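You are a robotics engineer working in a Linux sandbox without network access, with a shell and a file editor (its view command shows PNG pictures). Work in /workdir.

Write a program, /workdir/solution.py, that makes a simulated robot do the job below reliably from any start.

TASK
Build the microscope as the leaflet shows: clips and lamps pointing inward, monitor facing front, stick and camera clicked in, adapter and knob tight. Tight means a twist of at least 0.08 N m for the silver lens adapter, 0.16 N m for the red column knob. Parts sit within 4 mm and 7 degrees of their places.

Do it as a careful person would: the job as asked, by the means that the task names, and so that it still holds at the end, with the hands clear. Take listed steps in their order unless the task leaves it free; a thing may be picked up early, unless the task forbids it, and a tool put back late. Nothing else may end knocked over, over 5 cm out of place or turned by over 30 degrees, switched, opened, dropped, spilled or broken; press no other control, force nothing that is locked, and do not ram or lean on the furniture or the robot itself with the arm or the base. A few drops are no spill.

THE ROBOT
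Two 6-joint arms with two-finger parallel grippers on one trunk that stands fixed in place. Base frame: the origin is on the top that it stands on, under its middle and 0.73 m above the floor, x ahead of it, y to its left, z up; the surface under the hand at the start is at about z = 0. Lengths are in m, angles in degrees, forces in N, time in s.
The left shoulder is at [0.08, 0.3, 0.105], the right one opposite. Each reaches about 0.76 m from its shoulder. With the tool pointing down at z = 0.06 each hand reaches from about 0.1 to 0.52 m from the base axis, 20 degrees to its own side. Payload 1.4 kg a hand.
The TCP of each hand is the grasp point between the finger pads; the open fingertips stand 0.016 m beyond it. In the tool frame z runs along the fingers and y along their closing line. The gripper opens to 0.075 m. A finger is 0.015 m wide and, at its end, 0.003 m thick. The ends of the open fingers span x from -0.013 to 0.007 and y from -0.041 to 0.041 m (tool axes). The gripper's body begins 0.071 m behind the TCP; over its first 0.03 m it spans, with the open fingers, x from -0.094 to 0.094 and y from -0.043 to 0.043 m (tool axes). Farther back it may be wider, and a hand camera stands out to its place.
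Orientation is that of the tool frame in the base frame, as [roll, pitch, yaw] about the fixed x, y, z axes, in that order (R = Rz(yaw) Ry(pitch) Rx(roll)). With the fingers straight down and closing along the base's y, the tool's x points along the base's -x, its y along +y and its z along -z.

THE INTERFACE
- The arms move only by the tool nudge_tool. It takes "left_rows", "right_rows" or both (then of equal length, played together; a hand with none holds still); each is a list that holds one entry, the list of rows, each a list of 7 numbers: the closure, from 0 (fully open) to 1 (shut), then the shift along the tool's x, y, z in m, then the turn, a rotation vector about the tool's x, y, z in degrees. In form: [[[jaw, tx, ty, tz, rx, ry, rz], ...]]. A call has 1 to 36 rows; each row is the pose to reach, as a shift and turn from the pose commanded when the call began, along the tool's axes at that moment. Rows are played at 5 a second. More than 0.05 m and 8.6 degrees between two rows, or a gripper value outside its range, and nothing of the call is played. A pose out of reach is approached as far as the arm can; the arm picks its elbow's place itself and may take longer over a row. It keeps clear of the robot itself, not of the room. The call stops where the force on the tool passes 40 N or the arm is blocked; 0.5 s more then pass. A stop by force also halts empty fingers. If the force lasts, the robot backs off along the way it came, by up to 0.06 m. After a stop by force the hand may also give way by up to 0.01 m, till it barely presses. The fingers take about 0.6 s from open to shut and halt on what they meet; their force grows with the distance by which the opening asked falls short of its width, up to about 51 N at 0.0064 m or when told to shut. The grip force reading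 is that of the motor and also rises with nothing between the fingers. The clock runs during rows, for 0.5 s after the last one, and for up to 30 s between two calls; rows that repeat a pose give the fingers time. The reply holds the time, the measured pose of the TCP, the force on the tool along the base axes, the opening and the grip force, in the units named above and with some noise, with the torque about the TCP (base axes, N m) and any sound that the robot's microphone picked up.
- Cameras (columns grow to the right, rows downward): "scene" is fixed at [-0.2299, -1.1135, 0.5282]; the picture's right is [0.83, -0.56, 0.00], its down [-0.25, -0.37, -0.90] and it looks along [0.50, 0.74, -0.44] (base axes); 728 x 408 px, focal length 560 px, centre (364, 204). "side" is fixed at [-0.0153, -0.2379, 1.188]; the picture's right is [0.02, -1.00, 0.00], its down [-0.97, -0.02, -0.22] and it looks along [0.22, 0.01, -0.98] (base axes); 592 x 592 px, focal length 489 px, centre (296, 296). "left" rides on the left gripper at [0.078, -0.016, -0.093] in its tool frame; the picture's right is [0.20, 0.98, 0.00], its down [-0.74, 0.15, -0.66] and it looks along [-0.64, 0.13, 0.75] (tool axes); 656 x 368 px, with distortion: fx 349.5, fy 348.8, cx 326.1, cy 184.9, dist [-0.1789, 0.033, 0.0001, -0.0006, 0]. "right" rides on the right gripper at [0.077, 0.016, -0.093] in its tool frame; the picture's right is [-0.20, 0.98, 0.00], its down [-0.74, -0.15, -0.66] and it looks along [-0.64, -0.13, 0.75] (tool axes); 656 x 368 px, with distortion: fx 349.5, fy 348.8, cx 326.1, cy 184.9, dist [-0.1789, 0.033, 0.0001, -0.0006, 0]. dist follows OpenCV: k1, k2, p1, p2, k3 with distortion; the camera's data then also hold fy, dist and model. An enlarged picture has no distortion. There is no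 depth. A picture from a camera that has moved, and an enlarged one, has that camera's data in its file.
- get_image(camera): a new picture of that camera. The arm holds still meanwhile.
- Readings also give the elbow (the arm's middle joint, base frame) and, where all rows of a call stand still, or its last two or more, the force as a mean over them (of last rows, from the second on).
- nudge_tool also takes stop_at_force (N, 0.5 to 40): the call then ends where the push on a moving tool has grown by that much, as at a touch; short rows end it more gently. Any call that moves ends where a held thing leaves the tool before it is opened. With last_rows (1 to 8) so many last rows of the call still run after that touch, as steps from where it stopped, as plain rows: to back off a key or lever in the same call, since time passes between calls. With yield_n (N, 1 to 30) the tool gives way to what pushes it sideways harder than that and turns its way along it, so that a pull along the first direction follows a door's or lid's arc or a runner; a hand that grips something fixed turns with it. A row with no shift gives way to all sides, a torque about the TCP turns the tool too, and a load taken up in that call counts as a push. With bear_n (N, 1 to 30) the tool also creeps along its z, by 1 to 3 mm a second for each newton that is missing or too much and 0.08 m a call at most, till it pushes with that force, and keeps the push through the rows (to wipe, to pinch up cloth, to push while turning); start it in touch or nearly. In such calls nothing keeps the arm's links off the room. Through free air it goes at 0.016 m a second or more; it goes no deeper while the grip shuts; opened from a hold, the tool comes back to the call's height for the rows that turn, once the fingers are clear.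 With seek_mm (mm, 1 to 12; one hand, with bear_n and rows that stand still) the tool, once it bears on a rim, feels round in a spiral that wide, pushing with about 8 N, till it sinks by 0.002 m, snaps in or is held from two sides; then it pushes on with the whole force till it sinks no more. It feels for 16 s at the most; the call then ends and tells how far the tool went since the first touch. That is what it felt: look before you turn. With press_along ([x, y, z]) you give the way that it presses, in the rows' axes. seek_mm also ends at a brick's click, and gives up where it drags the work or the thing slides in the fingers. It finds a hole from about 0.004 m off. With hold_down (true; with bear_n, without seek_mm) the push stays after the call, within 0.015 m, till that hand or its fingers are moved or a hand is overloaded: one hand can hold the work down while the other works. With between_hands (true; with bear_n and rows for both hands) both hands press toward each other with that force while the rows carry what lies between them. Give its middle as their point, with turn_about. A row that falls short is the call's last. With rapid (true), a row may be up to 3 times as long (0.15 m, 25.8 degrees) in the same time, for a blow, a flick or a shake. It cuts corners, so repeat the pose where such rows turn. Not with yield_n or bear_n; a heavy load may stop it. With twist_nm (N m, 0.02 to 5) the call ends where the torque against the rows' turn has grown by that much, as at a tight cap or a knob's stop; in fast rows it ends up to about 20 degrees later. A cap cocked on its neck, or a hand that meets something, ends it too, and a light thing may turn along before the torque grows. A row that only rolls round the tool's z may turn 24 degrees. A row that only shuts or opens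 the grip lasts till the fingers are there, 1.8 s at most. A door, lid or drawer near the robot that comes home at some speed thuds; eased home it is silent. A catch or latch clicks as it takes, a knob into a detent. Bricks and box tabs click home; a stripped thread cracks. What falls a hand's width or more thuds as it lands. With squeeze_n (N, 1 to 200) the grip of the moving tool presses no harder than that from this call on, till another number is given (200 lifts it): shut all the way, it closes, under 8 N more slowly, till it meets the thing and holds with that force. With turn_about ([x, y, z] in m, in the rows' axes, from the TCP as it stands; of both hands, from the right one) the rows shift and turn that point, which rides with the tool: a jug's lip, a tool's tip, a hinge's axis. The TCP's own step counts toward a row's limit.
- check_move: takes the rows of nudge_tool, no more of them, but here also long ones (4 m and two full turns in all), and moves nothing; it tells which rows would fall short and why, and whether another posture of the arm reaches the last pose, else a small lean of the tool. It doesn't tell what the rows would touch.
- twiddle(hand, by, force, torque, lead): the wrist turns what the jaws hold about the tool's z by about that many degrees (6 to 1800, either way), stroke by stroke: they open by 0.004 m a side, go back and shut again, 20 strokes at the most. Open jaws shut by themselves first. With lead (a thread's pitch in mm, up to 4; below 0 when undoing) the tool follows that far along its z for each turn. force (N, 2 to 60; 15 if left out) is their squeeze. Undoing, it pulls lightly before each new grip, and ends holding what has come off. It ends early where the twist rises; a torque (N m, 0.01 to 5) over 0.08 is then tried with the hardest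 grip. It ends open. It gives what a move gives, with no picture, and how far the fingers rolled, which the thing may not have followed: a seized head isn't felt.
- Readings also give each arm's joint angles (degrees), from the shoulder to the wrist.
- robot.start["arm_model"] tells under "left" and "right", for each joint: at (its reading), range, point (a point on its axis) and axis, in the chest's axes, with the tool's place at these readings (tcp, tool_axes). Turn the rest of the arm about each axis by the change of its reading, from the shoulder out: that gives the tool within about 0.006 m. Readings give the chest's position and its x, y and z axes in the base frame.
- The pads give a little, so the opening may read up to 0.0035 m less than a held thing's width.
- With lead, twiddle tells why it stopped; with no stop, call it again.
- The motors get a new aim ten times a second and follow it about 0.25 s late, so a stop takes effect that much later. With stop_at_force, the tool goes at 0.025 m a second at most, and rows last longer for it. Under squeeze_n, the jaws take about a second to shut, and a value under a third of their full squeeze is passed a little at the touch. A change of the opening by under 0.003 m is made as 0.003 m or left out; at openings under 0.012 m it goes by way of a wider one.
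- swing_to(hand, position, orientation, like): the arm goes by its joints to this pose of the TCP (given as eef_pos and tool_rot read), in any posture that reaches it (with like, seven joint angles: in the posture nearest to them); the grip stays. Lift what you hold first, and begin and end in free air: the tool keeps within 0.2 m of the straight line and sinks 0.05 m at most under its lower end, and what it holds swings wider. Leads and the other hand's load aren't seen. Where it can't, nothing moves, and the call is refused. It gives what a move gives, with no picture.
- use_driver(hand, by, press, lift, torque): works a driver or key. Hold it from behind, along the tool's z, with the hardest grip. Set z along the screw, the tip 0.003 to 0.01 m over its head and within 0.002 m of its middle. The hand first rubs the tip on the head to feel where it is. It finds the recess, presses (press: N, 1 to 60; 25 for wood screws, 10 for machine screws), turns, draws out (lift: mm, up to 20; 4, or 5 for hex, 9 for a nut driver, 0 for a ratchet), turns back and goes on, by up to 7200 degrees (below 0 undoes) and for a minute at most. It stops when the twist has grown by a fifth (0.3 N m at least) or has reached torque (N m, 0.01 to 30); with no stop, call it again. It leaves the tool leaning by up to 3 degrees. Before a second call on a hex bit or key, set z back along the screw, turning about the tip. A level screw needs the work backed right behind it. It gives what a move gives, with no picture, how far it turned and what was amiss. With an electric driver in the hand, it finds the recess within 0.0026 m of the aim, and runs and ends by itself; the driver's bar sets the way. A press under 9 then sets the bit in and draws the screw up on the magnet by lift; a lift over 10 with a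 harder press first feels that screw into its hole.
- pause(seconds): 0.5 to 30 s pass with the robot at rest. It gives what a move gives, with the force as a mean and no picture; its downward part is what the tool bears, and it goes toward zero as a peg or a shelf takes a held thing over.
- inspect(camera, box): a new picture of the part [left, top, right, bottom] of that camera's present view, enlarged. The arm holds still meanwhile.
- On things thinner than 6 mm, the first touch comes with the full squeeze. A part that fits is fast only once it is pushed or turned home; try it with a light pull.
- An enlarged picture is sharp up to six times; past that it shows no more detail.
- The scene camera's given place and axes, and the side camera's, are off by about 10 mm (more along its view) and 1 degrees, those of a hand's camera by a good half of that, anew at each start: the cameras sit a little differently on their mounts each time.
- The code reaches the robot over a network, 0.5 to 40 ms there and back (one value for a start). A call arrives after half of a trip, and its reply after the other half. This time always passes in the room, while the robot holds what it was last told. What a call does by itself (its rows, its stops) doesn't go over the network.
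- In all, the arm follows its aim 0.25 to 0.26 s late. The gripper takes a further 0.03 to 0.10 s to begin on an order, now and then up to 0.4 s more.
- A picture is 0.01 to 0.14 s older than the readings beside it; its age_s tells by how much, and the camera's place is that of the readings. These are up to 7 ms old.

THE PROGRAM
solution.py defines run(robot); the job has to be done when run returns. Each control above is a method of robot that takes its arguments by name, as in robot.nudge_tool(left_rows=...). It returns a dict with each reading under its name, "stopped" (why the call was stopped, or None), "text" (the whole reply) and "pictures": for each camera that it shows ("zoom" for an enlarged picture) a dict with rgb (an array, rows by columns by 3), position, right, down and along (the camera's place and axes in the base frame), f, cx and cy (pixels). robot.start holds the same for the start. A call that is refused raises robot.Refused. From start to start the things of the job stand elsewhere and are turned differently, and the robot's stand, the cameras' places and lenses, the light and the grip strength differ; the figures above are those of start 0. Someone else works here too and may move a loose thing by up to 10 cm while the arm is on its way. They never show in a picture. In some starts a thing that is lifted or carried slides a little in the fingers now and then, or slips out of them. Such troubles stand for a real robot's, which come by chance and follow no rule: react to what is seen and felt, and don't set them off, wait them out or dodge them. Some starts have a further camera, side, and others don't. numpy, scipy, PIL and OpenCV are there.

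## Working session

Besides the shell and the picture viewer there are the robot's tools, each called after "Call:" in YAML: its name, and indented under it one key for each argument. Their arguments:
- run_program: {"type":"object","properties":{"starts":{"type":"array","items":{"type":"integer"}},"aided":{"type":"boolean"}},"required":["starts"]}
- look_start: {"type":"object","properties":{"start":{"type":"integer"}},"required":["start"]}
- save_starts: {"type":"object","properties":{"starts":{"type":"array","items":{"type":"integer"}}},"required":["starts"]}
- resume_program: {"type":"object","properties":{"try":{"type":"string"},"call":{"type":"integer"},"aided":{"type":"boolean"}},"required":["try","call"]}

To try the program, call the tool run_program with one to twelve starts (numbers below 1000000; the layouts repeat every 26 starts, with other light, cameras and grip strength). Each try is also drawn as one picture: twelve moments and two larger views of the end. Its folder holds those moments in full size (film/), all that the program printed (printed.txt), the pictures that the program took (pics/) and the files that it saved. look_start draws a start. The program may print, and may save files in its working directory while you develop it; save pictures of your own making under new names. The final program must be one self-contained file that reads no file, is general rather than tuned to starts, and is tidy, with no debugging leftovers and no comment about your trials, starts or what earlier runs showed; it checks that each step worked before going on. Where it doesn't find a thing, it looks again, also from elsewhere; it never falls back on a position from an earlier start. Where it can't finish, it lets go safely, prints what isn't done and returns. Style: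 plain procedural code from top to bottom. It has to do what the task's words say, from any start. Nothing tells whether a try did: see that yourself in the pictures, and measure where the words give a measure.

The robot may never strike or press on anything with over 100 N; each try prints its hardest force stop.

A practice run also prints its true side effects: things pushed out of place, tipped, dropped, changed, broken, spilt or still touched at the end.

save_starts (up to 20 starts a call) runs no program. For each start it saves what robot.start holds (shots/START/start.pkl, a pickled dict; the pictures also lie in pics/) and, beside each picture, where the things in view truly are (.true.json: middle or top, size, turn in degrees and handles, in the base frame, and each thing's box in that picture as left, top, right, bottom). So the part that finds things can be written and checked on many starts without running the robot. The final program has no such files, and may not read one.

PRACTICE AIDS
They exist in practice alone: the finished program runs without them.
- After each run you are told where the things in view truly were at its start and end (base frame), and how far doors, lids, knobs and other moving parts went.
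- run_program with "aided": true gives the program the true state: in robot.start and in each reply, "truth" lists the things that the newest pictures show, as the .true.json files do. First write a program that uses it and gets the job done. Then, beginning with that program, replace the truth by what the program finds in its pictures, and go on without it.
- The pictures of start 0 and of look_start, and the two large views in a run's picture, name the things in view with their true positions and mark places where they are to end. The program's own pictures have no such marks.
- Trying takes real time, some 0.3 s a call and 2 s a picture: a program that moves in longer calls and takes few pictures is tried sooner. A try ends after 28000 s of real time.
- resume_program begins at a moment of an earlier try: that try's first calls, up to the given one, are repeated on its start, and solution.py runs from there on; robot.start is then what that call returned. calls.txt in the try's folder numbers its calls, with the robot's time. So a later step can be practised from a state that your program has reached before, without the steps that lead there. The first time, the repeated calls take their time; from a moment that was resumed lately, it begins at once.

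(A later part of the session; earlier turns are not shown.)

```bash
cd /workdir; cat src/90_hands.py
```

```text
# ---------------------------------------------------------------------------------------------------
# Taking parts, passing them on and letting them go
# ---------------------------------------------------------------------------------------------------

SEEN = 0.27                                                       # share of its edges by which a thing counts as seen


def doubt(arm, guess, shift, turn):
    """Covariance of a pose from its own deviations along the base's axes and from those of the camera."""
    return spread(shift, turn, level_frame(guess)) + spread(1.5, 0.35, inv(guess) @ camera_pose(arm, arm.joints))


def sight(arm, name, guess, *covers):
    """The pose of a thing in a new picture, or None. Each wider covariance has to give a clearly better fit."""
    corners = apply(guess, shape_of(name).corners)
    pic, best, best_score = photograph(arm, np.vstack([corners + 8 * MM, corners - 8 * MM])), None, SEEN / 1.2
    for cover in covers:
        T, score, _ = measure(pic, name, guess, cover)
        if score > 1.2 * best_score:
            best, best_score = T, score
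        if best_score > 0.75:
            break
    return best


def backed(T, distance):
    return T @ pose(-distance * UP)


def held_pose(arm):
    return tool(arm) @ arm.load.pose


def holds(arm, width):
    """Whether the shut fingers are as far apart as a part of this width would keep them."""
    return width - 4.5 < arm.opening < width + 2


def come_in(arm, name, place, grip, opening, skew=(0, 0)):
    """Brings the open hand round a part, looking at it on the way."""
    in_air, standing = arm_holding(arm.job, name), holder_round(arm.job, name)
    shift, turn = ((3, 3, 2.5), 1) if in_air else ((3, 3, 1), (0.3, 0.3, 0.7 if standing else 3))

    def aim(back):
        floor = 0 if in_air else apply(place, shape_of(name).corners)[:, 2].min()
        return backed(above_floor(skewed(place @ grip, *skew), floor, opening), back)

    set_jaw(arm, opening)
    joints = joints_for(arm, np.array([aim(back) for back in (0.1, 0.07, 0.035)]))
    usable = joint_room(arm, joints) > 0
    usable[usable] = room_at(arm, joints[usable]) > 4 * MM
    travel(arm, joints[0 if usable.all() else 1 if usable[1:].all() else 2])
    for back in (0.035, 0):
        place = sight(arm, name, place, doubt(arm, place, shift, turn))
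        if place is None:
            raise Trouble(f"the {name} is not where it was")
        glide(arm, aim(back), within=None if back else 1.2)


def close_on(arm, name, grip, width):
    set_jaw(arm, 0)
    if not holds(arm, width):
        raise Trouble(f"the {name} is not between the fingers")
    arm.load = Record(name=name, grip=grip, width=width, pose=inv(grip))
    see_load(arm)


def see_load(arm):
    """Finds how the part sits in the fingers, where it can only slide along their faces. Tells whether it shows."""
    load = arm.load
    if not holds(arm, load.width):
        raise Trouble(f"the {load.name} slipped out")
    guess = from_vector(to_vector(load.pose @ load.grip) * (1, 0, 1, 0, 1, 0)) @ inv(load.grip)
    covers = [spread((slide, 0.4, slide), (0.4, turn, 0.4), inv(guess) @ pose(PAD)) for slide, turn in ((2.5, 3), (5, 12))]
    seen = sight(arm, load.name, tool(arm) @ guess, *covers)
    if seen is not None:
        load.pose = inv(tool(arm)) @ seen
    slid = to_vector(pose(-PAD) @ load.pose @ load.grip @ pose(PAD))
    if np.linalg.norm(slid[:3]) > 4 * MM or np.linalg.norm(slid[3:]) > 5 * DEG:
        load.grip = inv(from_vector(to_vector(load.pose @ load.grip) * (1, 0, 1, 0, 1, 0)) @ inv(load.grip))
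    arm.job.places[load.name] = held_pose(arm)
    return seen is not None


def let_go(arm):
    """Opens the fingers as wide as there is room for, and draws them back."""
    width, start, arm.load = arm.load.width, tool(arm), None
    way = joints_for(arm, start @ BACK)
    room = [clearance(arm, way, width + extra, obstacles(arm), enough=3.5 * MM).min() for extra in OPENINGS]
    set_jaw(arm, width + OPENINGS[np.argmax(np.array(room) > max(room) - 0.5 * MM)])
    glide(arm, backed(start, 0.035))


def turned_about(T, point, yaws):
    """A pose turned about the vertical through a point, by each of some angles in degrees."""
    return pose(point, np.multiply.outer(yaws, DEG * UP)) @ pose(-point) @ T


def draw_out(arm, holder):
    """Works the held part out of a holder. If the holder comes along, both are put back."""
    job, name, start, count = arm.job, arm.load.name, tool(arm), np.arange(1, 13)
    seat, rest = job.contents[holder].pop(name), job.places[holder]
    way = raised(turned_about(start, held_pose(arm)[:3, 3], 3 * np.sin(count * np.pi / 2)), 1.5 * MM * count)
    play_freely(arm, [joints for joints in joints_for(arm, way) if joint_room(arm, joints) > 0] or [arm.joints])
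    glide(arm, raised(start, 0.03), step=0.005)
    pic = photograph(arm, apply(rest, 1.1 * SHAPES[holder].corners))
    _, resting, _ = measure(pic, holder, rest, doubt(arm, rest, (3, 3, 0.5), (0.3, 0.3, 3)))
    _, hanging, _ = measure(pic, holder, held_pose(arm) @ inv(seat), spread(2.5, (7, 3, 3), seat))
    if hanging < 1.5 * max(resting, SEEN):
        return
    glide(arm, start, step=0.005)
    if (tool(arm) - start)[2, 3] > 4 * MM:
        return glide(arm, raised(start, 0.03), step=0.005)
    press(arm, 0)
    let_go(arm)
    job.contents[holder][name] = seat
    job.missing.append(name)
    raise Trouble(f"the {holder} comes along with the {name}")


def take(plan):
    """Picks a part up. Until it is in the hand it counts as missing."""
    arm, name, job = plan.arm, plan.name, plan.arm.job
    make_room(arm)
    job.missing.append(name)
    come_in(arm, name, plan.place, plan.grip, plan.width + WIDER + abs(plan.skew[0]), plan.skew)
    close_on(arm, name, plan.grip, plan.width)
    job.missing.remove(name)
    if holder_round(job, name):
        draw_out(arm, holder_round(job, name))
    else:
        glide(arm, raised(tool(arm), 0.03), step=0.005)
    see_load(arm)


def carry(arm, place):
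    travel(arm, joints_for(arm, place @ inv(arm.load.pose)))


def hand_over(giver, move):
    name = giver.load.name
    make_room(giver)
    carry(giver, move.place)
    see_load(giver)
    come_in(move.taker, name, held_pose(giver), move.grip, move.width + WIDER)
    close_on(move.taker, name, move.grip, move.width)
    let_go(giver)
    see_load(move.taker)
    park(giver)


def press(arm, force):
    """Pushes the held part straight down with a force; with none, the arm relaxes where it is."""
    lean = lean_for(arm, arm.joints, held_pose(arm)[:3, 3], -force * UP)
    play(arm, [arm.joints] * 4, np.linspace(arm.aim - arm.read, lean, 5)[1:])


def put_down(arm, rest):
    """Stands the held part on the table."""
    carry(arm, raised(rest, 0.03))
    see_load(arm)
    glide(arm, raised(rest, 3 * MM) @ inv(arm.load.pose))
    for force in (3, 3, 0):
        press(arm, force)
    arm.job.places[arm.load.name] = rest
    let_go(arm)


# ---------------------------------------------------------------------------------------------------
# Putting parts in
# ---------------------------------------------------------------------------------------------------

def see_parent(arm, parent):
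    guess = arm.job.places[parent]
    shift, turn = {"base": (0.5, 0.1), "holder": ((3, 3, 0.5), (0.3, 0.3, 2))}.get(parent, (0.5, (0.7, 0.7, 1.3)))
    return sight(arm, parent, guess, doubt(arm, guess, shift, turn))


def see_on_parent(arm, name, parent, *deviations):
    """The pose of a part in the frame of the thing that takes it, as seen from where the arm is, or None."""
    under, places = see_parent(arm, parent), arm.job.places
    if under is None:
        return None
    guess = under @ inv(places[parent]) @ places[name]
    seen = sight(arm, name, guess, *[spread(shift, turn, level_frame(guess)) for shift, turn in deviations])
    return None if seen is None else inv(under) @ seen


def goal_seen_by_other(arm, parent, seat):
    """The seat's pose as the other hand's camera finds it beside the held part, or None."""
    helper, name = other_arm(arm), arm.load.name
    arm.job.places[name] = held_pose(arm)
    joints, share = clear_view(helper, (name, parent))
    if share < 0.1:
        return None
    travel(helper, joints)
    seen = see_on_parent(helper, name, parent, (2, 1))
    park(helper)
    return None if seen is None else held_pose(arm) @ inv(seen) @ seat


def height_over(arm, goal):
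    return (inv(goal) @ held_pose(arm))[2, 3]


def line_up(arm, step, seat, helped):
    """Holds the part just over its seat, correcting by sight. Gives the seat's pose."""
    for _ in range(4):
        see_load(arm)
        parent = see_parent(arm, step.parent)
        goal = (arm.job.places[step.parent] if parent is None else parent) @ seat
        over = raised(goal, step.depth + 3 * MM)
        if np.linalg.norm(to_vector(inv(over) @ held_pose(arm)) * [1, 1, 0.5, 0.06, 0.06, 0.06]) < 2.5 * MM:
            break
        glide(arm, over @ inv(arm.load.pose), within=1.2)
    better = goal_seen_by_other(arm, step.parent, seat) if helped or (parent is None and step.parent != "base") else None
    if better is None:
        return goal
    glide(arm, raised(better, step.depth + 3 * MM) @ inv(arm.load.pose), within=1.2)
    return better


def wipe(arm, goal, reach, push):
    """Wipes the part to and fro over its seat under a light push, each time in another direction, so that it drops in."""
    count = np.arange(1, 19)
    angles = arm.job.rng.uniform(0, np.pi) + count * np.pi / len(count)
    ways = np.sin(count * np.pi / 3)[:, None] * np.c_[np.cos(angles), np.sin(angles), 0 * angles]
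    places = raised(goal, height_over(arm, goal)) @ pose(reach * ways, np.outer(np.sin(1.3 * count), DEG * UP))
    path = joints_for(arm, places @ inv(arm.load.pose))
    if np.isfinite(path).all():
        play(arm, path, lean_for(arm, path, places[0, :3, 3], 1.2 * ways - push * UP))


def move_to_height(arm, goal, height):
    """Moves the part straight up or down to a height over its seat, unless it meets something."""
    play(arm, straight_line(arm, raised(tool(arm), height - height_over(arm, goal)), 0.004), stop_at_force=12)


def engage(arm, step, goal, leeway):
    """Feels for the seat with the part's end. Tells whether it has dropped in."""
    play(arm, straight_line(arm, raised(goal, step.depth - 2 * MM) @ inv(arm.load.pose), 0.002))
    middle = goal
    for reach in (2, 2.7, 3.4):
        wipe(arm, middle, reach * MM, 2.5)
        middle = pose((goal - held_pose(arm))[:3, 3] * (0.5, 0.5, 0)) @ middle
        press(arm, 6)
        if height_over(arm, goal) < step.depth - step.free + leeway:
            return True
        press(arm, 1)
    return False


def slide_home(arm, step, goal):
    """Lowers the part until it rests on its seat, working it free where it sticks. Tells whether it got there."""
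    for attempt in range(4):
        move_to_height(arm, goal, -1.5 * MM)
        press(arm, 4)
        if height_over(arm, goal) < min(0.3 * step.depth, (2 + attempt) * MM):
            return True
        wipe(arm, goal, 1.5 * MM, 4)
    return False


def click_in(arm, snaps):
    """Pushes harder and harder until one more snap is heard, unless the part skids away. Tells whether it snapped in."""
    start = tool(arm)
    for force in range(10, 35, 4):
        if arm.job.snaps > snaps or np.linalg.norm((tool(arm) - start)[:2, 3]) > (2 + 0.3 * force) * MM:
            break
        press(arm, force)
    return arm.job.snaps > snaps


def stroke_range(arm, joints_at):
    """The widest stretch of turns, round the present one, that the arm has room for."""
    yaws = np.arange(-75, 76, 5)
    joints = joints_at(yaws)
    good = joint_room(arm, joints) > 3 * DEG
    good[good] = clearance(arm, joints[good], arm.load.width + LOOSER, obstacles(arm)) > 3 * MM
    blocked = np.r_[-80, yaws[~good], 80]
    return blocked[blocked > 0].min() - 5, blocked[blocked < 0].max() + 5


def twist_of(reply, arm, axis):
    """The clockwise twist that the hand puts on a part."""
    lever = (tool(arm) - axis)[:3, 3]
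    return (reply[arm.hand + "_wrist_torque"] + np.cross(lever, reply[arm.hand + "_contact_force"])) @ axis[:3, 2]


def screw(arm, step, goal):
    """Runs a part down its thread stroke by stroke. Tells whether the twist has grown by as much as is wanted."""
    whole, wanted = step.thread
    grip, start = inv(arm.load.pose), (inv(goal) @ held_pose(arm))[:3, 3]
    yaw, turned, running, ending = 0, 0, [], []

    def joints_at(yaws):
        place = start * (1, 1, max(0, 1 - turned / whole))
        return joints_for(arm, goal @ pose(place, np.outer(yaws, DEG * UP)) @ grip)

    first, last = stroke_range(arm, joints_at)
    while turned < whole + 900 and first - last >= 15:
        if yaw <= last:
            press(arm, 0)
            set_jaw(arm, arm.load.width + LOOSER)
            play(arm, joints_at(np.linspace(yaw, first, 15)))
            set_jaw(arm, 0)
            yaw = first
        late = turned > whole - 300 or (turned > whole / 2 and running[-1] > np.median(running) + wanted)
        by = min(yaw - last, 8 if late else 40)
        path = joints_at(np.linspace(yaw, yaw - by, 2 + by // 5)[1:])
        reply = play(arm, path, lean_for(arm, path, goal[:3, 3], -UP * (step.push if late else 3)))
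        yaw, turned = yaw - by, turned + by
        (ending if late else running).append(twist_of(reply, arm, goal))
        if len(ending) >= 3 and np.mean(ending[-3:]) > np.median(running) + wanted:
            return True
    return False


def gap_to_seat(arm, name, step, seat):
    """How far a part is from its seat (1 at 3 mm or 5 degrees), seen from here or from a clearer view; None if not seen."""
    job, gaps = arm.job, []
    for looker in (None, arm, other_arm(arm), arm):
        if looker:
            make_room(looker)
            joints, share = clear_view(looker, (name, step.parent))
            if share < 0.1:
                continue
            travel(looker, joints)
        seen = see_on_parent(looker or arm, name, step.parent, (1, 1), ((2, 2, 6), (2, 2, 6)))
        if seen is not None:
            off = to_vector(inv(seat) @ seen) * [1, 1, 1, 1, 1, PARTS[step.kind].turn and step.kind != "clip"]
            gaps.append(max(np.linalg.norm(off[:3]) / (3 * MM), np.linalg.norm(off[3:]) / (5 * DEG)))
            if gaps[-1] < 1 or len(gaps) == 2:
                break
    return min(gaps, default=None)


def insert(arm, step, seat):
    """Puts the held part into a seat, lets go of it and checks that it sits well."""
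    job, load = arm.job, arm.load
    make_room(arm)
    carry(arm, raised(job.places[step.parent] @ seat, step.depth + 5 * MM))
    snaps = job.snaps
    for attempt in range(6):
        goal = line_up(arm, step, seat, attempt > 1)
        home = engage(arm, step, goal, 0.3 * MM * attempt) and (
            screw(arm, step, goal) if step.thread else click_in(arm, snaps) if step.clicks else slide_home(arm, step, goal))
        press(arm, 0)
        if home:
            job.places[load.name] = job.places[step.parent] @ seat @ step.sag
            let_go(arm)
            gap = gap_to_seat(arm, load.name, step, seat @ step.sag)
            if gap is None:
                job.missing.append(load.name)
                raise Trouble(f"the {load.name} is not seen in its seat")
            if gap < 1 and (job.snaps > snaps or not step.clicks):
                return
            make_room(arm)
            come_in(arm, load.name, job.places[load.name], load.grip, load.width + LOOSER)
            close_on(arm, load.name, load.grip, load.width)
        move_to_height(arm, goal, step.depth + 5 * MM)
    raise Trouble(f"the {load.name} does not go in")


def clip_turn(job, name, goal):
    """How far a clip is turned on its pin, in degrees, or None if it is not seen."""
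    for arm in sorted(job.arms.values(), key=lambda arm: np.linalg.norm((tool(arm) - goal)[:3, 3])) * 2:
        make_room(arm)
        joints, share = clear_view(arm, (name,))
        if share > 0.3:
            travel(arm, joints)
            pic = photograph(arm, apply(goal, 30 * MM * np.array([(1, 1, 0), (1, -1, 0), (-0.4, 0.5, 0.6), (-0.4, -0.5, 0.6)])))
            guesses = [goal @ at(yaw=yaw) for yaw in range(-60, 61, 12)]
            T, score, _ = max((measure(pic, name, T, doubt(arm, T, 0.5, (0.3, 0.3, 5))) for T in guesses), key=lambda f: f[1])
            if score > SEEN:
                return to_vector(inv(goal) @ T)[5] / DEG
    return None


def turn_clip(job, name, goal, turn):
    """Takes a clip by the top of its hub, in the grip that has the most room, and turns it back to its goal."""
    place, width = goal @ at(yaw=turn), PARTS["clip"].pinches[0][1]
    around, tilt, lean = DEG * job.rng.uniform((0, -100, -12), (360, 100, 12), (8000, 3)).T
    grips = (pose(12 * MM * UP, np.outer(around, UP)) @ pose(turn=np.outer(lean, (1, 0, 0)))
             @ pose(turn=np.outer(tilt, (0, 1, 0))) @ FINGERS_DOWN @ pose(-PAD))
    opening, others = width + OPENINGS[-1], {other: T for other, T in job.places.items() if other != name}
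    grips = above_floor(grips, 0, opening)
    costs = {arm: strain(arm, np.array([place, goal])[:, None] @ grips, opening, others, 0).max(0) + np.abs(lean)
             for arm in job.arms.values()}
    arm = min(costs, key=lambda arm: costs[arm].min())
    if np.isinf(costs[arm].min()):
        raise Trouble(f"there is no room to take the {name}")
    make_room(arm)
    grip = grips[costs[arm].argmin()]
    come_in(arm, name, place, grip, opening)
    close_on(arm, name, grip, width)
    try:
        glide(arm, turned_about(tool(arm), held_pose(arm)[:3, 3], -turn), step=0.004)
        press(arm, 0)
    finally:
        job.places[name] = goal
        let_go(arm)
```

```bash
cd /workdir; cat src/95_build.py; cat dev/dbg.py; cat dev/show.sh; cat dev/build.sh; cat dev/sub.py
```

```text
# ---------------------------------------------------------------------------------------------------
# The build
# ---------------------------------------------------------------------------------------------------

def stand_at(arm, rest):
    """Puts the held part down on the table or, if it has a peg, back into its holder."""
    job, name = arm.job, arm.load.name
    make_room(arm)
    if kind_of(name) not in PEGS:
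        return put_down(arm, rest)
    seat = inv(job.places["holder"]) @ rest
    insert(arm, step(kind_of(name), "holder", seat, -shape_of(name).corners[:, 2].min() / MM), seat)
    job.contents["holder"][name] = seat


def lay_down(arm):
    """Puts the held part down at the spot that the arm reaches best."""
    places, load = obstacles(arm), arm.load
    rests = np.array([rest for rests, free in resting_places(arm.job, load.name, places) for rest in rests[free]])
    costs = strain_on_table(arm, rests, Record(poses=load.grip[None], widths=np.array([load.width])), places)[:, 0]
    if np.isinf(costs.min()):
        raise Trouble(f"there is no place to put the {load.name} down")
    stand_at(arm, rests[costs.argmin()])


def carry_out(plan):
    if np.isinf(plan.cost):
        raise Trouble(f"no grasp leads the {plan.name} to its seat")
    if not plan.arm.load:
        take(plan)
    if plan.move and plan.move.taker:
        hand_over(plan.arm, plan.move)
    elif plan.move:
        stand_at(plan.arm, plan.move.place)


def loads(job):
    return [arm.load.name for arm in job.arms.values() if arm.load]


def fetch(job, step):
    """Gets a part for a step into a hand that can put it in. Gives that arm."""
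    for _ in range(5):
        plan = min((plan_moves(job, name, step) for name in loads(job) or waiting(job, step)), key=lambda plan: plan.cost)
        grip = plan.grip
        carry_out(plan)
        if not plan.move and np.array_equal(plan.arm.load.grip, grip):
            return plan.arm
    raise Trouble(f"no grasp leads the {step.kind} to its seat")


def install(job, step):
    """Does one step of the leaflet, after moving aside the parts that it would shut in."""
    for name, number in [] if loads(job) else list(shut_in(job)):
        plan = plan_moves(job, name, LEAFLET[number], places_after(job, number))
        if np.isfinite(plan.cost):
            carry_out(plan)
    arm = fetch(job, step)
    load, seats = arm.load, step.seat @ symmetries(step.kind)
    costs = strain_at_goal(arm, job.places[step.parent] @ seats, load.grip[None], np.array([load.width]), step, obstacles(arm))
    insert(arm, step, seats[costs[:, 0].argmin()])
    job.done.append(load.name)


def free_hands(job):
    """After a trouble, notes what the hands have lost and draws the empty ones back."""
    for arm in job.arms.values():
        if arm.load and not holds(arm, arm.load.width):
            job.places[arm.load.name] = held_pose(arm)
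            job.missing.append(arm.load.name)
            arm.load = None
        if not arm.load and room_at(arm, arm.joints) < 0.01:
            set_jaw(arm, max(arm.jaw, arm.opening + LOOSER))
            play(arm, straight_line(arm, backed(tool(arm), 0.04)))


def persist(job, step):
    """Tries a step until it is done, each time finding first whatever has gone missing."""
    for attempt in range(8):
        try:
            job.failures = attempt
            if attempt:
                free_hands(job)
            for arm in job.arms.values():
                if arm.load and (kind_of(arm.load.name) != step.kind or attempt % 3 == 2):
                    lay_down(arm)
            while job.missing:
                find_again(job, job.missing[0])
                del job.missing[0]
            return install(job, step)
        except (Trouble, job.robot.Refused) as trouble:
            print(f"Fitting the {step.kind}: {trouble}.")
    raise Trouble(f"the {step.kind} could not be fitted")


def straighten_clips(job, tolerance):
    """Sees to it that the clips, which turn freely on their pins, point inward within some degrees."""
    for name, step in zip(job.done, LEAFLET):
        for _ in range(5 if step.kind == "clip" else 0):
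            try:
                goal = job.places["base"] @ step.seat
                turn = clip_turn(job, name, goal)
                if turn is None:
                    raise Trouble("it is not seen")
                if abs(turn) < tolerance:
                    break
                turn_clip(job, name, goal, turn)
            except (Trouble, job.robot.Refused) as trouble:
                print(f"Straightening the {name}: {trouble}.")
                free_hands(job)


def withdraw(job):
    """Puts down what the hands hold and takes them out of the way."""
    for arm in job.arms.values():
        try:
            free_hands(job)
            if arm.load:
                lay_down(arm)
            park(arm)
        except (Trouble, job.robot.Refused) as trouble:
            print(f"The {arm.hand} arm stays where it is: {trouble}.")


def run(robot):
    job = begin(robot)
    try:
        for arm in job.arms.values():
            rise(arm)
        for arm in job.arms.values():
            make_room(arm)
            find_mount(arm)
        find_base(job)
        survey(job)
        for step in LEAFLET:
            persist(job, step)
            if step in CLIP_CHECKS:
                straighten_clips(job, CLIP_CHECKS[step])
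        print("The microscope is built.")
    except (Trouble, robot.Refused) as trouble:
        print(f"Stopped: {trouble}. Not fitted: {', '.join(step.kind for step in LEAFLET[len(job.done):])}.")
    withdraw(job)
"""dev helpers: logging hooks, drawing, state save/restore"""
import os; os.environ.setdefault('OPENBLAS_NUM_THREADS','1'); os.environ.setdefault('OMP_NUM_THREADS','1')
import sys,time,pickle,copy,traceback
sys.path.insert(0,'/workdir/dev')
import micro as m
from micro import *
from mont import mont
np.set_printoptions(precision=3,suppress=True,linewidth=170)
cv2.setNumThreads(1)
def vec(T): return (to_vector(T)*[1000,1000,1000,1/DEG,1/DEG,1/DEG]).round(2)
def draw(pic,items,scale=1.0,text=''):
    im=np.clip(pic.soft[...,::-1],0,255).astype(np.uint8); g=np.log(0.5)/np.log(max(0.1,min(0.5,im.mean()/255))); im=(255*(im/255.)**g).astype(np.uint8)
    im=cv2.resize(im,None,fx=scale,fy=scale,interpolation=cv2.INTER_CUBIC)
    for S,T,others,col in items:
        P,n=visible_edges(pic,S,T,others)
        for x,y in (project(pic,apply(T,P))+0.5)*scale-0.5: cv2.circle(im,(int(x*8),int(y*8)),7,col,-1,cv2.LINE_AA,3)
    cv2.putText(im,text,(4,im.shape[0]-8),0,0.55,(255,0,255),2)
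    return im
class Spy:
    def __init__(s,robot,n=0): s._r=robot; s.n=n; s.start=robot.start; s.Refused=robot.Refused; s.last=robot.start; s.truth=robot.start.get('truth'); s.spent=0; s.log=[]; s.zoom=None
    def __getattr__(s,k):
        f=getattr(s._r,k)
        def g(**kw):
            t=time.time(); r=f(**kw); s.spent+=time.time()-t; s.n+=1; s.last=r if k not in('inspect','get_image','check_move') else s.last
            if r.get('truth'): s.truth=r['truth']
            if 'zoom' in (r.get('pictures') or {}): s.zoom=r['pictures']['zoom']
            s.log.append((s.n,k,kw,{a:b for a,b in r.items() if a not in('pictures','arm_model')}))
            extra=[l for l in r.get('text','').split('\n') if l and not l.startswith(('time_s','left_','right_','chest','left joints allow','right joints allow')) and k!='inspect']
            if (r.get('stopped') or extra) and k!='get_image': print(f'   [{s.n}]',str(r.get('stopped') or '').replace('; the commanded pose is now the measured one',''),*extra)
            return r
        return g
def save(job,name):
    r=job.robot; job.robot=None; pickle.dump((job,r.n),open(name+'.pkl','wb')); job.robot=r; print(f'[{r.n}] saved {name}')
def load(robot,path):
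    job,n=pickle.load(open(path,'rb')); job.robot=Spy(robot,n); job.failures=0; vars(job).setdefault('snaps',0); take_readings(job,robot.start)
    return job
def slim(pic):
    p=Record(**{k:v for k,v in vars(pic).items() if k not in('soft','arm','fingers')}); p.hand=pic.arm.hand; p.opening=pic.arm.opening; p.contents=copy.deepcopy(pic.arm.job.contents); return p
PICS=[]; T0=time.time(); OUT=sys.stdout
def tolog(): sys.stdout=open('log.txt','w',buffering=1)
def say(*a): print(*a); print(*a,file=OUT)
def revive(run,state='surveyed'):
    job,n=pickle.load(open(f'/workdir/runs/{run}/{state}.pkl','rb')); P={p.n:p for p in pickle.load(open(f'/workdir/runs/{run}/pics.pkl','rb'))}
    def get(n):
        import glob
        p=Record(**vars(P[n])); p.arm=job.arms[p.hand]; p.fingers=finger_shape(round(p.opening,1))
        p.soft=cv2.GaussianBlur(cv2.imread(glob.glob(f'/workdir/runs/{run}/pics/*{n:03d}_zoom.png')[0])[...,::-1].astype(np.float32),(0,0),0.7)
        job.places=dict(p.places); job.contents=p.contents; p.arm.load=p.load; p.arm.mount=p.mount
        return p
    return job,P,get

def hook(pictures=True):
    os.makedirs('fits',exist_ok=True)
    fit0,photo0,measure0=m.fit,m.photograph,m.measure
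    def photo(arm,points):
        pic=photo0(arm,points); pic.n=arm.job.robot.n; pic.truth=arm.job.robot.truth; pic.load=copy.copy(arm.load); pic.places=dict(arm.job.places); pic.mount=arm.mount; PICS.append(slim(pic)); return pic
    def meas(pic,name,guess,cover):
        T,score,info=measure0(pic,name,guess,cover); d=vec(inv(guess)@T)
        if not getattr(m,'QUIET',False):
            print(f'   [{pic.n}] {pic.arm.hand[0]} {name} {score:.2f} d={d.round(1)}',versus(pic.truth,name,T))
            if pictures:
                o=occluders(pic,name,T); cv2.imwrite(f'fits/{pic.n:04d}_{name.replace(" ","_")}.jpg',draw(pic,[(shape_of(name),inv(pic.pose)@T,o,(0,255,255))],1,f'{pic.n} {name} {score:.2f}'))
        return T,score,info
    m.photograph,m.measure=photo,meas
def finish(job):
    pickle.dump(PICS,open('pics.pkl','wb')); pickle.dump(job.robot.log,open('log.pkl','wb'))
    say('real s',round(time.time()-T0),'in calls',round(job.robot.spent),'cpu',round(time.process_time()),'MB',__import__('resource').getrusage(0).ru_maxrss//1024)
TRUE={'plate':('blue stage plate',0,(0,0,-5)),'clip':('stage clip',0,(-11.4,0,-7)),'long sleeve':('long column sleeve',0,(0,0,-39)),'short sleeve':('short column sleeve',0,(0,0,-23)),
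 'focus arm':('focus arm',90,(49.7,0,-14)),'bracket':('grey monitor bracket',0,(-64.5,0,-11)),'lamp':('spot lamp',0,(-10.5,0,-33)),'stick':('red memory stick',90,(0,0,-13)),
 'lens':('zoom lens',0,(0,0,-46)),'adapter':('silver lens adapter',0,(0,0,-12)),'camera':('blue camera',0,(0,0,-21)),'knob':('red column knob',0,(0,0,-9)),'monitor':('small monitor',90,(0,0,-40))}
def true_pose(truth,name,near):
    k=kind_of(name)
    if k not in TRUE or not truth: return None
    n,dy,off=TRUE[k]; c=[pose(t['centre'],(t['yaw']+dy)*DEG*UP)@at(*off) for t in truth if t['name']==n]
    return min(c,key=lambda T:np.linalg.norm(T[:3,3]-near[:3,3]),default=None)
def versus(truth,name,T):
    W=true_pose(truth,name,T)
    if W is None: return ''
    k=kind_of(name); sym=PARTS[k].turn; d=vec(pose(T[:3,3]-W[:3,3])@pose(turn=to_vector(T@inv(W))[3:]))
    yaw=(np.degrees(np.arctan2(T[1,0],T[0,0])-np.arctan2(W[1,0],W[0,0]))+sym/2)%sym-sym/2 if sym else 0
    return f'err={d[:3].round(1)} tilt={np.degrees(T[:2,2]).round(1)} yaw={yaw:.1f}'
def all_truth(P):
    out={}
    for p in P:
        for t in p.truth or []: out[(t['name'],round(t['centre'][0],2),round(t['centre'][1],2))]=t
    return list(out.values())
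def state(arm,tag=''):
    r=arm.job.robot.last; h=arm.hand
    print(f'   [{arm.job.robot.n}] {tag} {h[0]} tool',vec(tool(arm))[:3],'q',(arm.joints/DEG).round(0),'F',r[h+'_contact_force'],'M',r[h+'_wrist_torque'],'open',round(arm.opening,1),'t',r['time_s'])
def snap(job,tag,cam='scene',box=None):
    r=job.robot.inspect(camera=cam,box=box)['pictures']['zoom'] if box else job.robot.get_image(camera=cam)['pictures'][cam]
    cv2.imwrite(f'fits/{job.robot.n:04d}_{tag}.jpg',np.asarray(r['rgb'])[...,::-1])
def trace(*names):
    for n in names:
        def wrap(f,n=n):
            def g(*a,**k):
                t=time.time(); r=f(*a,**k); arm=next((x for x in a if hasattr(x,'hand')),None)
                if arm: state(arm,n)
                return r
            return g
        setattr(m,n,wrap(getattr(m,n)))
def words(p):
    tilt=lambda g:np.degrees(np.arctan2(g[2,0],-g[2,2]))
    return f'{p.cost:.2f} {p.arm.hand[0]}{-tilt(p.grip):+.0f}'+(f'~{p.skew}' if any(p.skew) else '')+('' if not p.move else f'>{p.move.taker.hand[0]}{-tilt(p.move.grip):+.0f}' if p.move.taker else '_')
def rel(arm,goal): return vec(pose(-goal[:3,3])@tool(arm)@arm.load.pose@inv(pose(turn=to_vector(goal)[3:]))).round(1)
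def trace_in():
    def after(name,f):
        f0=getattr(m,name)
        def g(*a,**k): r=f0(*a,**k); f(r,*a,**k); return r
        setattr(m,name,g)
    def before(name,f):
        f0=getattr(m,name)
        def g(*a,**k): f(*a,**k); return f0(*a,**k)
        setattr(m,name,g)
    N=lambda arm:f'   [{arm.job.robot.n}]'; F=lambda arm:arm.job.robot.last[arm.hand+'_contact_force']
    after('wipe',lambda r,arm,goal,*a:print(N(arm),'wiped',rel(arm,goal),F(arm),'q',(arm.joints/DEG).round(0)))
    after('move_to_height',lambda r,arm,goal,h:print(N(arm),f'to {h/MM:.1f}',rel(arm,goal),F(arm)))
    after('engage',lambda r,arm,step,goal,l:print(N(arm),'engage',r,rel(arm,raised(goal,step.depth))))
    after('slide_home',lambda r,arm,step,goal:print(N(arm),'slide_home',r,rel(arm,goal)))
    after('screw',lambda r,arm,step,goal:print(N(arm),'screw',r,rel(arm,goal)))
    after('stroke_range',lambda r,arm,j:print(N(arm),'stroke',r))
    after('click_in',lambda r,arm,s:print(N(arm),'click_in',r))
    after('press',lambda r,arm,f:f>6 and state(arm,f'press {f}'))
    after('twist_of',lambda r,reply,arm,axis:print(N(arm),f'twist {r:.3f}',rel(arm,axis),reply[arm.hand+'_contact_force']))
    after('close_on',lambda r,arm,*a:state(arm,'close_on'))
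    after('see_load',lambda r,arm:print(N(arm),'load',r,vec(pose(-PAD)@arm.load.pose@arm.load.grip@pose(PAD)).round(1)))
    after('gap_to_seat',lambda r,arm,name,step,seat:print(N(arm),'GAP',name,r and round(r,2),versus(arm.job.robot.truth,name,arm.job.places[name])))
    after('see_on_parent',lambda r,arm,name,parent,*d:print(N(arm),'on parent',name,None if r is None else vec(inv(inv(arm.job.places[parent])@arm.job.places[name])@r).round(1)))
    after('clear_view',lambda r,arm,names:print(N(arm),'clear_view',arm.hand,names,round(r[1],2)))
    after('clip_turn',lambda r,job,name,goal:print(f'   [{job.robot.n}] CLIP',name,r and round(r,1),'true',versus(job.robot.truth,name,goal)))
    after('turn_clip',lambda r,job,name,goal,turn:say(f'[{job.robot.n}] turned',name,round(turn,1)))
    before('carry_out',lambda p:print(N(p.arm),'PLAN',p.name,words(p)))
    before('insert',lambda arm,step,seat:save(arm.job,f'held{len(arm.job.done)}'))
    before('find_again',lambda job,name:setattr(m,'QUIET',True))
    def found(r,job,name): m.QUIET=False; say(f'[{job.robot.n}] found again',name,vec(job.places[name]).round(0),versus(job.robot.truth,name,job.places[name]))
    after('find_again',found)
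    def begun(job,step):
        m.QUIET=False; print('=====',step.kind,job.robot.last['time_s'],round(time.time()-T0)); save(job,f'before{len(job.done)}'); pickle.dump(PICS,open('pics.pkl','wb'))
    before('persist',begun)
    before('survey',lambda job:(say('base',vec(job.places['base'])),setattr(m,'QUIET',True)))
    def surveyed(r,job):
        truth=all_truth(PICS)
        for n,T in job.places.items(): print(n,vec(T),versus(truth,n,T))
        save(job,'surveyed')
    after('survey',surveyed)
    after('begin',lambda job,robot:JOB.append(job))
    def told(text):
        job=JOB[-1]; say(f'[{job.robot.n}] >>',text)
        e=sys.exc_info()[1]
        if e:
            print(''.join(traceback.format_tb(e.__traceback__)[-5:])); m.QUIET=False
            for a in job.arms.values(): state(a,a.load.name if a.load else '-')
            save(job,f'trouble{job.robot.n}')
            if job.robot.truth is not None and len(job.done)<15:
                snap(job,'trouble'); print(brief(job.robot.truth,LEAFLET[len(job.done)].kind.split()[-1]))
    m.print=told
JOB=[]
def brief(truth,*names): return ' | '.join(f"{t['name'].split()[-1]} {np.array(t['centre'])*1000} yaw {t['yaw']} tilt {t['tilt']}" for n in names for t in truth if n in t['name'])
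def full(robot,path=None):
    """whole job, or the rest of it from a saved state"""
    hook(); tolog(); trace_in()
    try:
        if path:
            job=load(robot,path); JOB.append(job)
            try:
                for st in LEAFLET[len(job.done):]:
                    m.persist(job,st)
                    if st in CLIP_CHECKS: m.straighten_clips(job,CLIP_CHECKS[st])
                m.print('built')
            except (Trouble,robot.Refused) as t: m.print(f'stopped {t}')
            m.withdraw(job)
        else: m.run(Spy(robot))
    except Exception: say(traceback.format_exc()[-1500:])
    finish(JOB[-1])
def level_views(job,name,z,count=2,near=0.13,far=0.22,lo=62,hi=88):
    arm=job.arms['right']; target=job.places[name][:3,3]*(1,1,0)+z*MM*UP; set_jaw(arm,75); last=None
    around,slant,roll,distance,up,aside=job.rng.uniform((0,lo*DEG,0,near,8*DEG,-0.3),(2*np.pi,hi*DEG,2*np.pi,far,16*DEG,0.3),(40000,6)).T
    cam=(pose(target,np.outer(around,UP))@pose(turn=np.outer(slant,(0,1,0)))@pose(np.outer(distance,UP),np.outer(roll,UP))@FINGERS_DOWN@pose(turn=np.c_[-up,aside,0*up]))
    q=joints_for(arm,cam@inv(arm.mount)); q=q[joint_room(arm,q)>4*DEG]; q=q[swing_is_safe(q)][:2500]; q=q[room_at(arm,q)>0.012]
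    if len(q)==0: return say('no view',name)
    eye=camera_pose(arm,q)[:,:3,3]; way=(eye-target)/np.linalg.norm(eye-target,axis=1)[:,None]; merit=-way[:,2]
    for i in range(len(q)):
        line=np.linspace(eye[i],target,25)
        for o,T in job.places.items():
            if o not in(name,'holder','stand','monitor' if name=='stand' else '') and distances(apply(inv(T),line),shape_of(o).solids).min()<0.015: merit[i]-=1
    for k in range(count):
        b=merit.argmax(); travel(arm,q[b]); pic=m.photograph(arm,apply(job.places[name],1.15*shape_of(name).corners)); PICS[-1].what=name; merit-=np.maximum(0,1-np.linalg.norm(way-way[b],axis=1))
def tru(job,*names):
    job.robot.get_image(camera='scene')
    return ' | '.join(f"{t['name'].split()[-1]} {np.array(t['centre'])*1000} yaw {t['yaw']} tilt {t['tilt']}" for n in names for t in job.robot.truth if n in t['name'])

#!/bin/bash
awk -v a=$2 -v b=$3 'match($0,/\[[0-9]+\]/){n=substr($0,RSTART+1,RLENGTH-2)+0} n>=a&&n<=b' /workdir/runs/$1/log.txt | sed 's/^ *//' | tr -s ' ' | cut -c1-170
#!/bin/bash
cat /workdir/src/[0-9]*.py > /workdir/dev/micro.py
def sub(p,*pairs):
    p='/workdir/'+p; s=open(p).read()
    for a,b in pairs:
        assert a in s,(p,a); s=s.replace(a,b)
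    open(p,'w').write(s)
def between(p,a,b,new):
    """replace text from marker a up to (not including) marker b"""
    p='/workdir/'+p; s=open(p).read(); i=s.index(a); j=s.index(b,i+1) if b else len(s)
    open(p,'w').write(s[:i]+new+s[j:])
```

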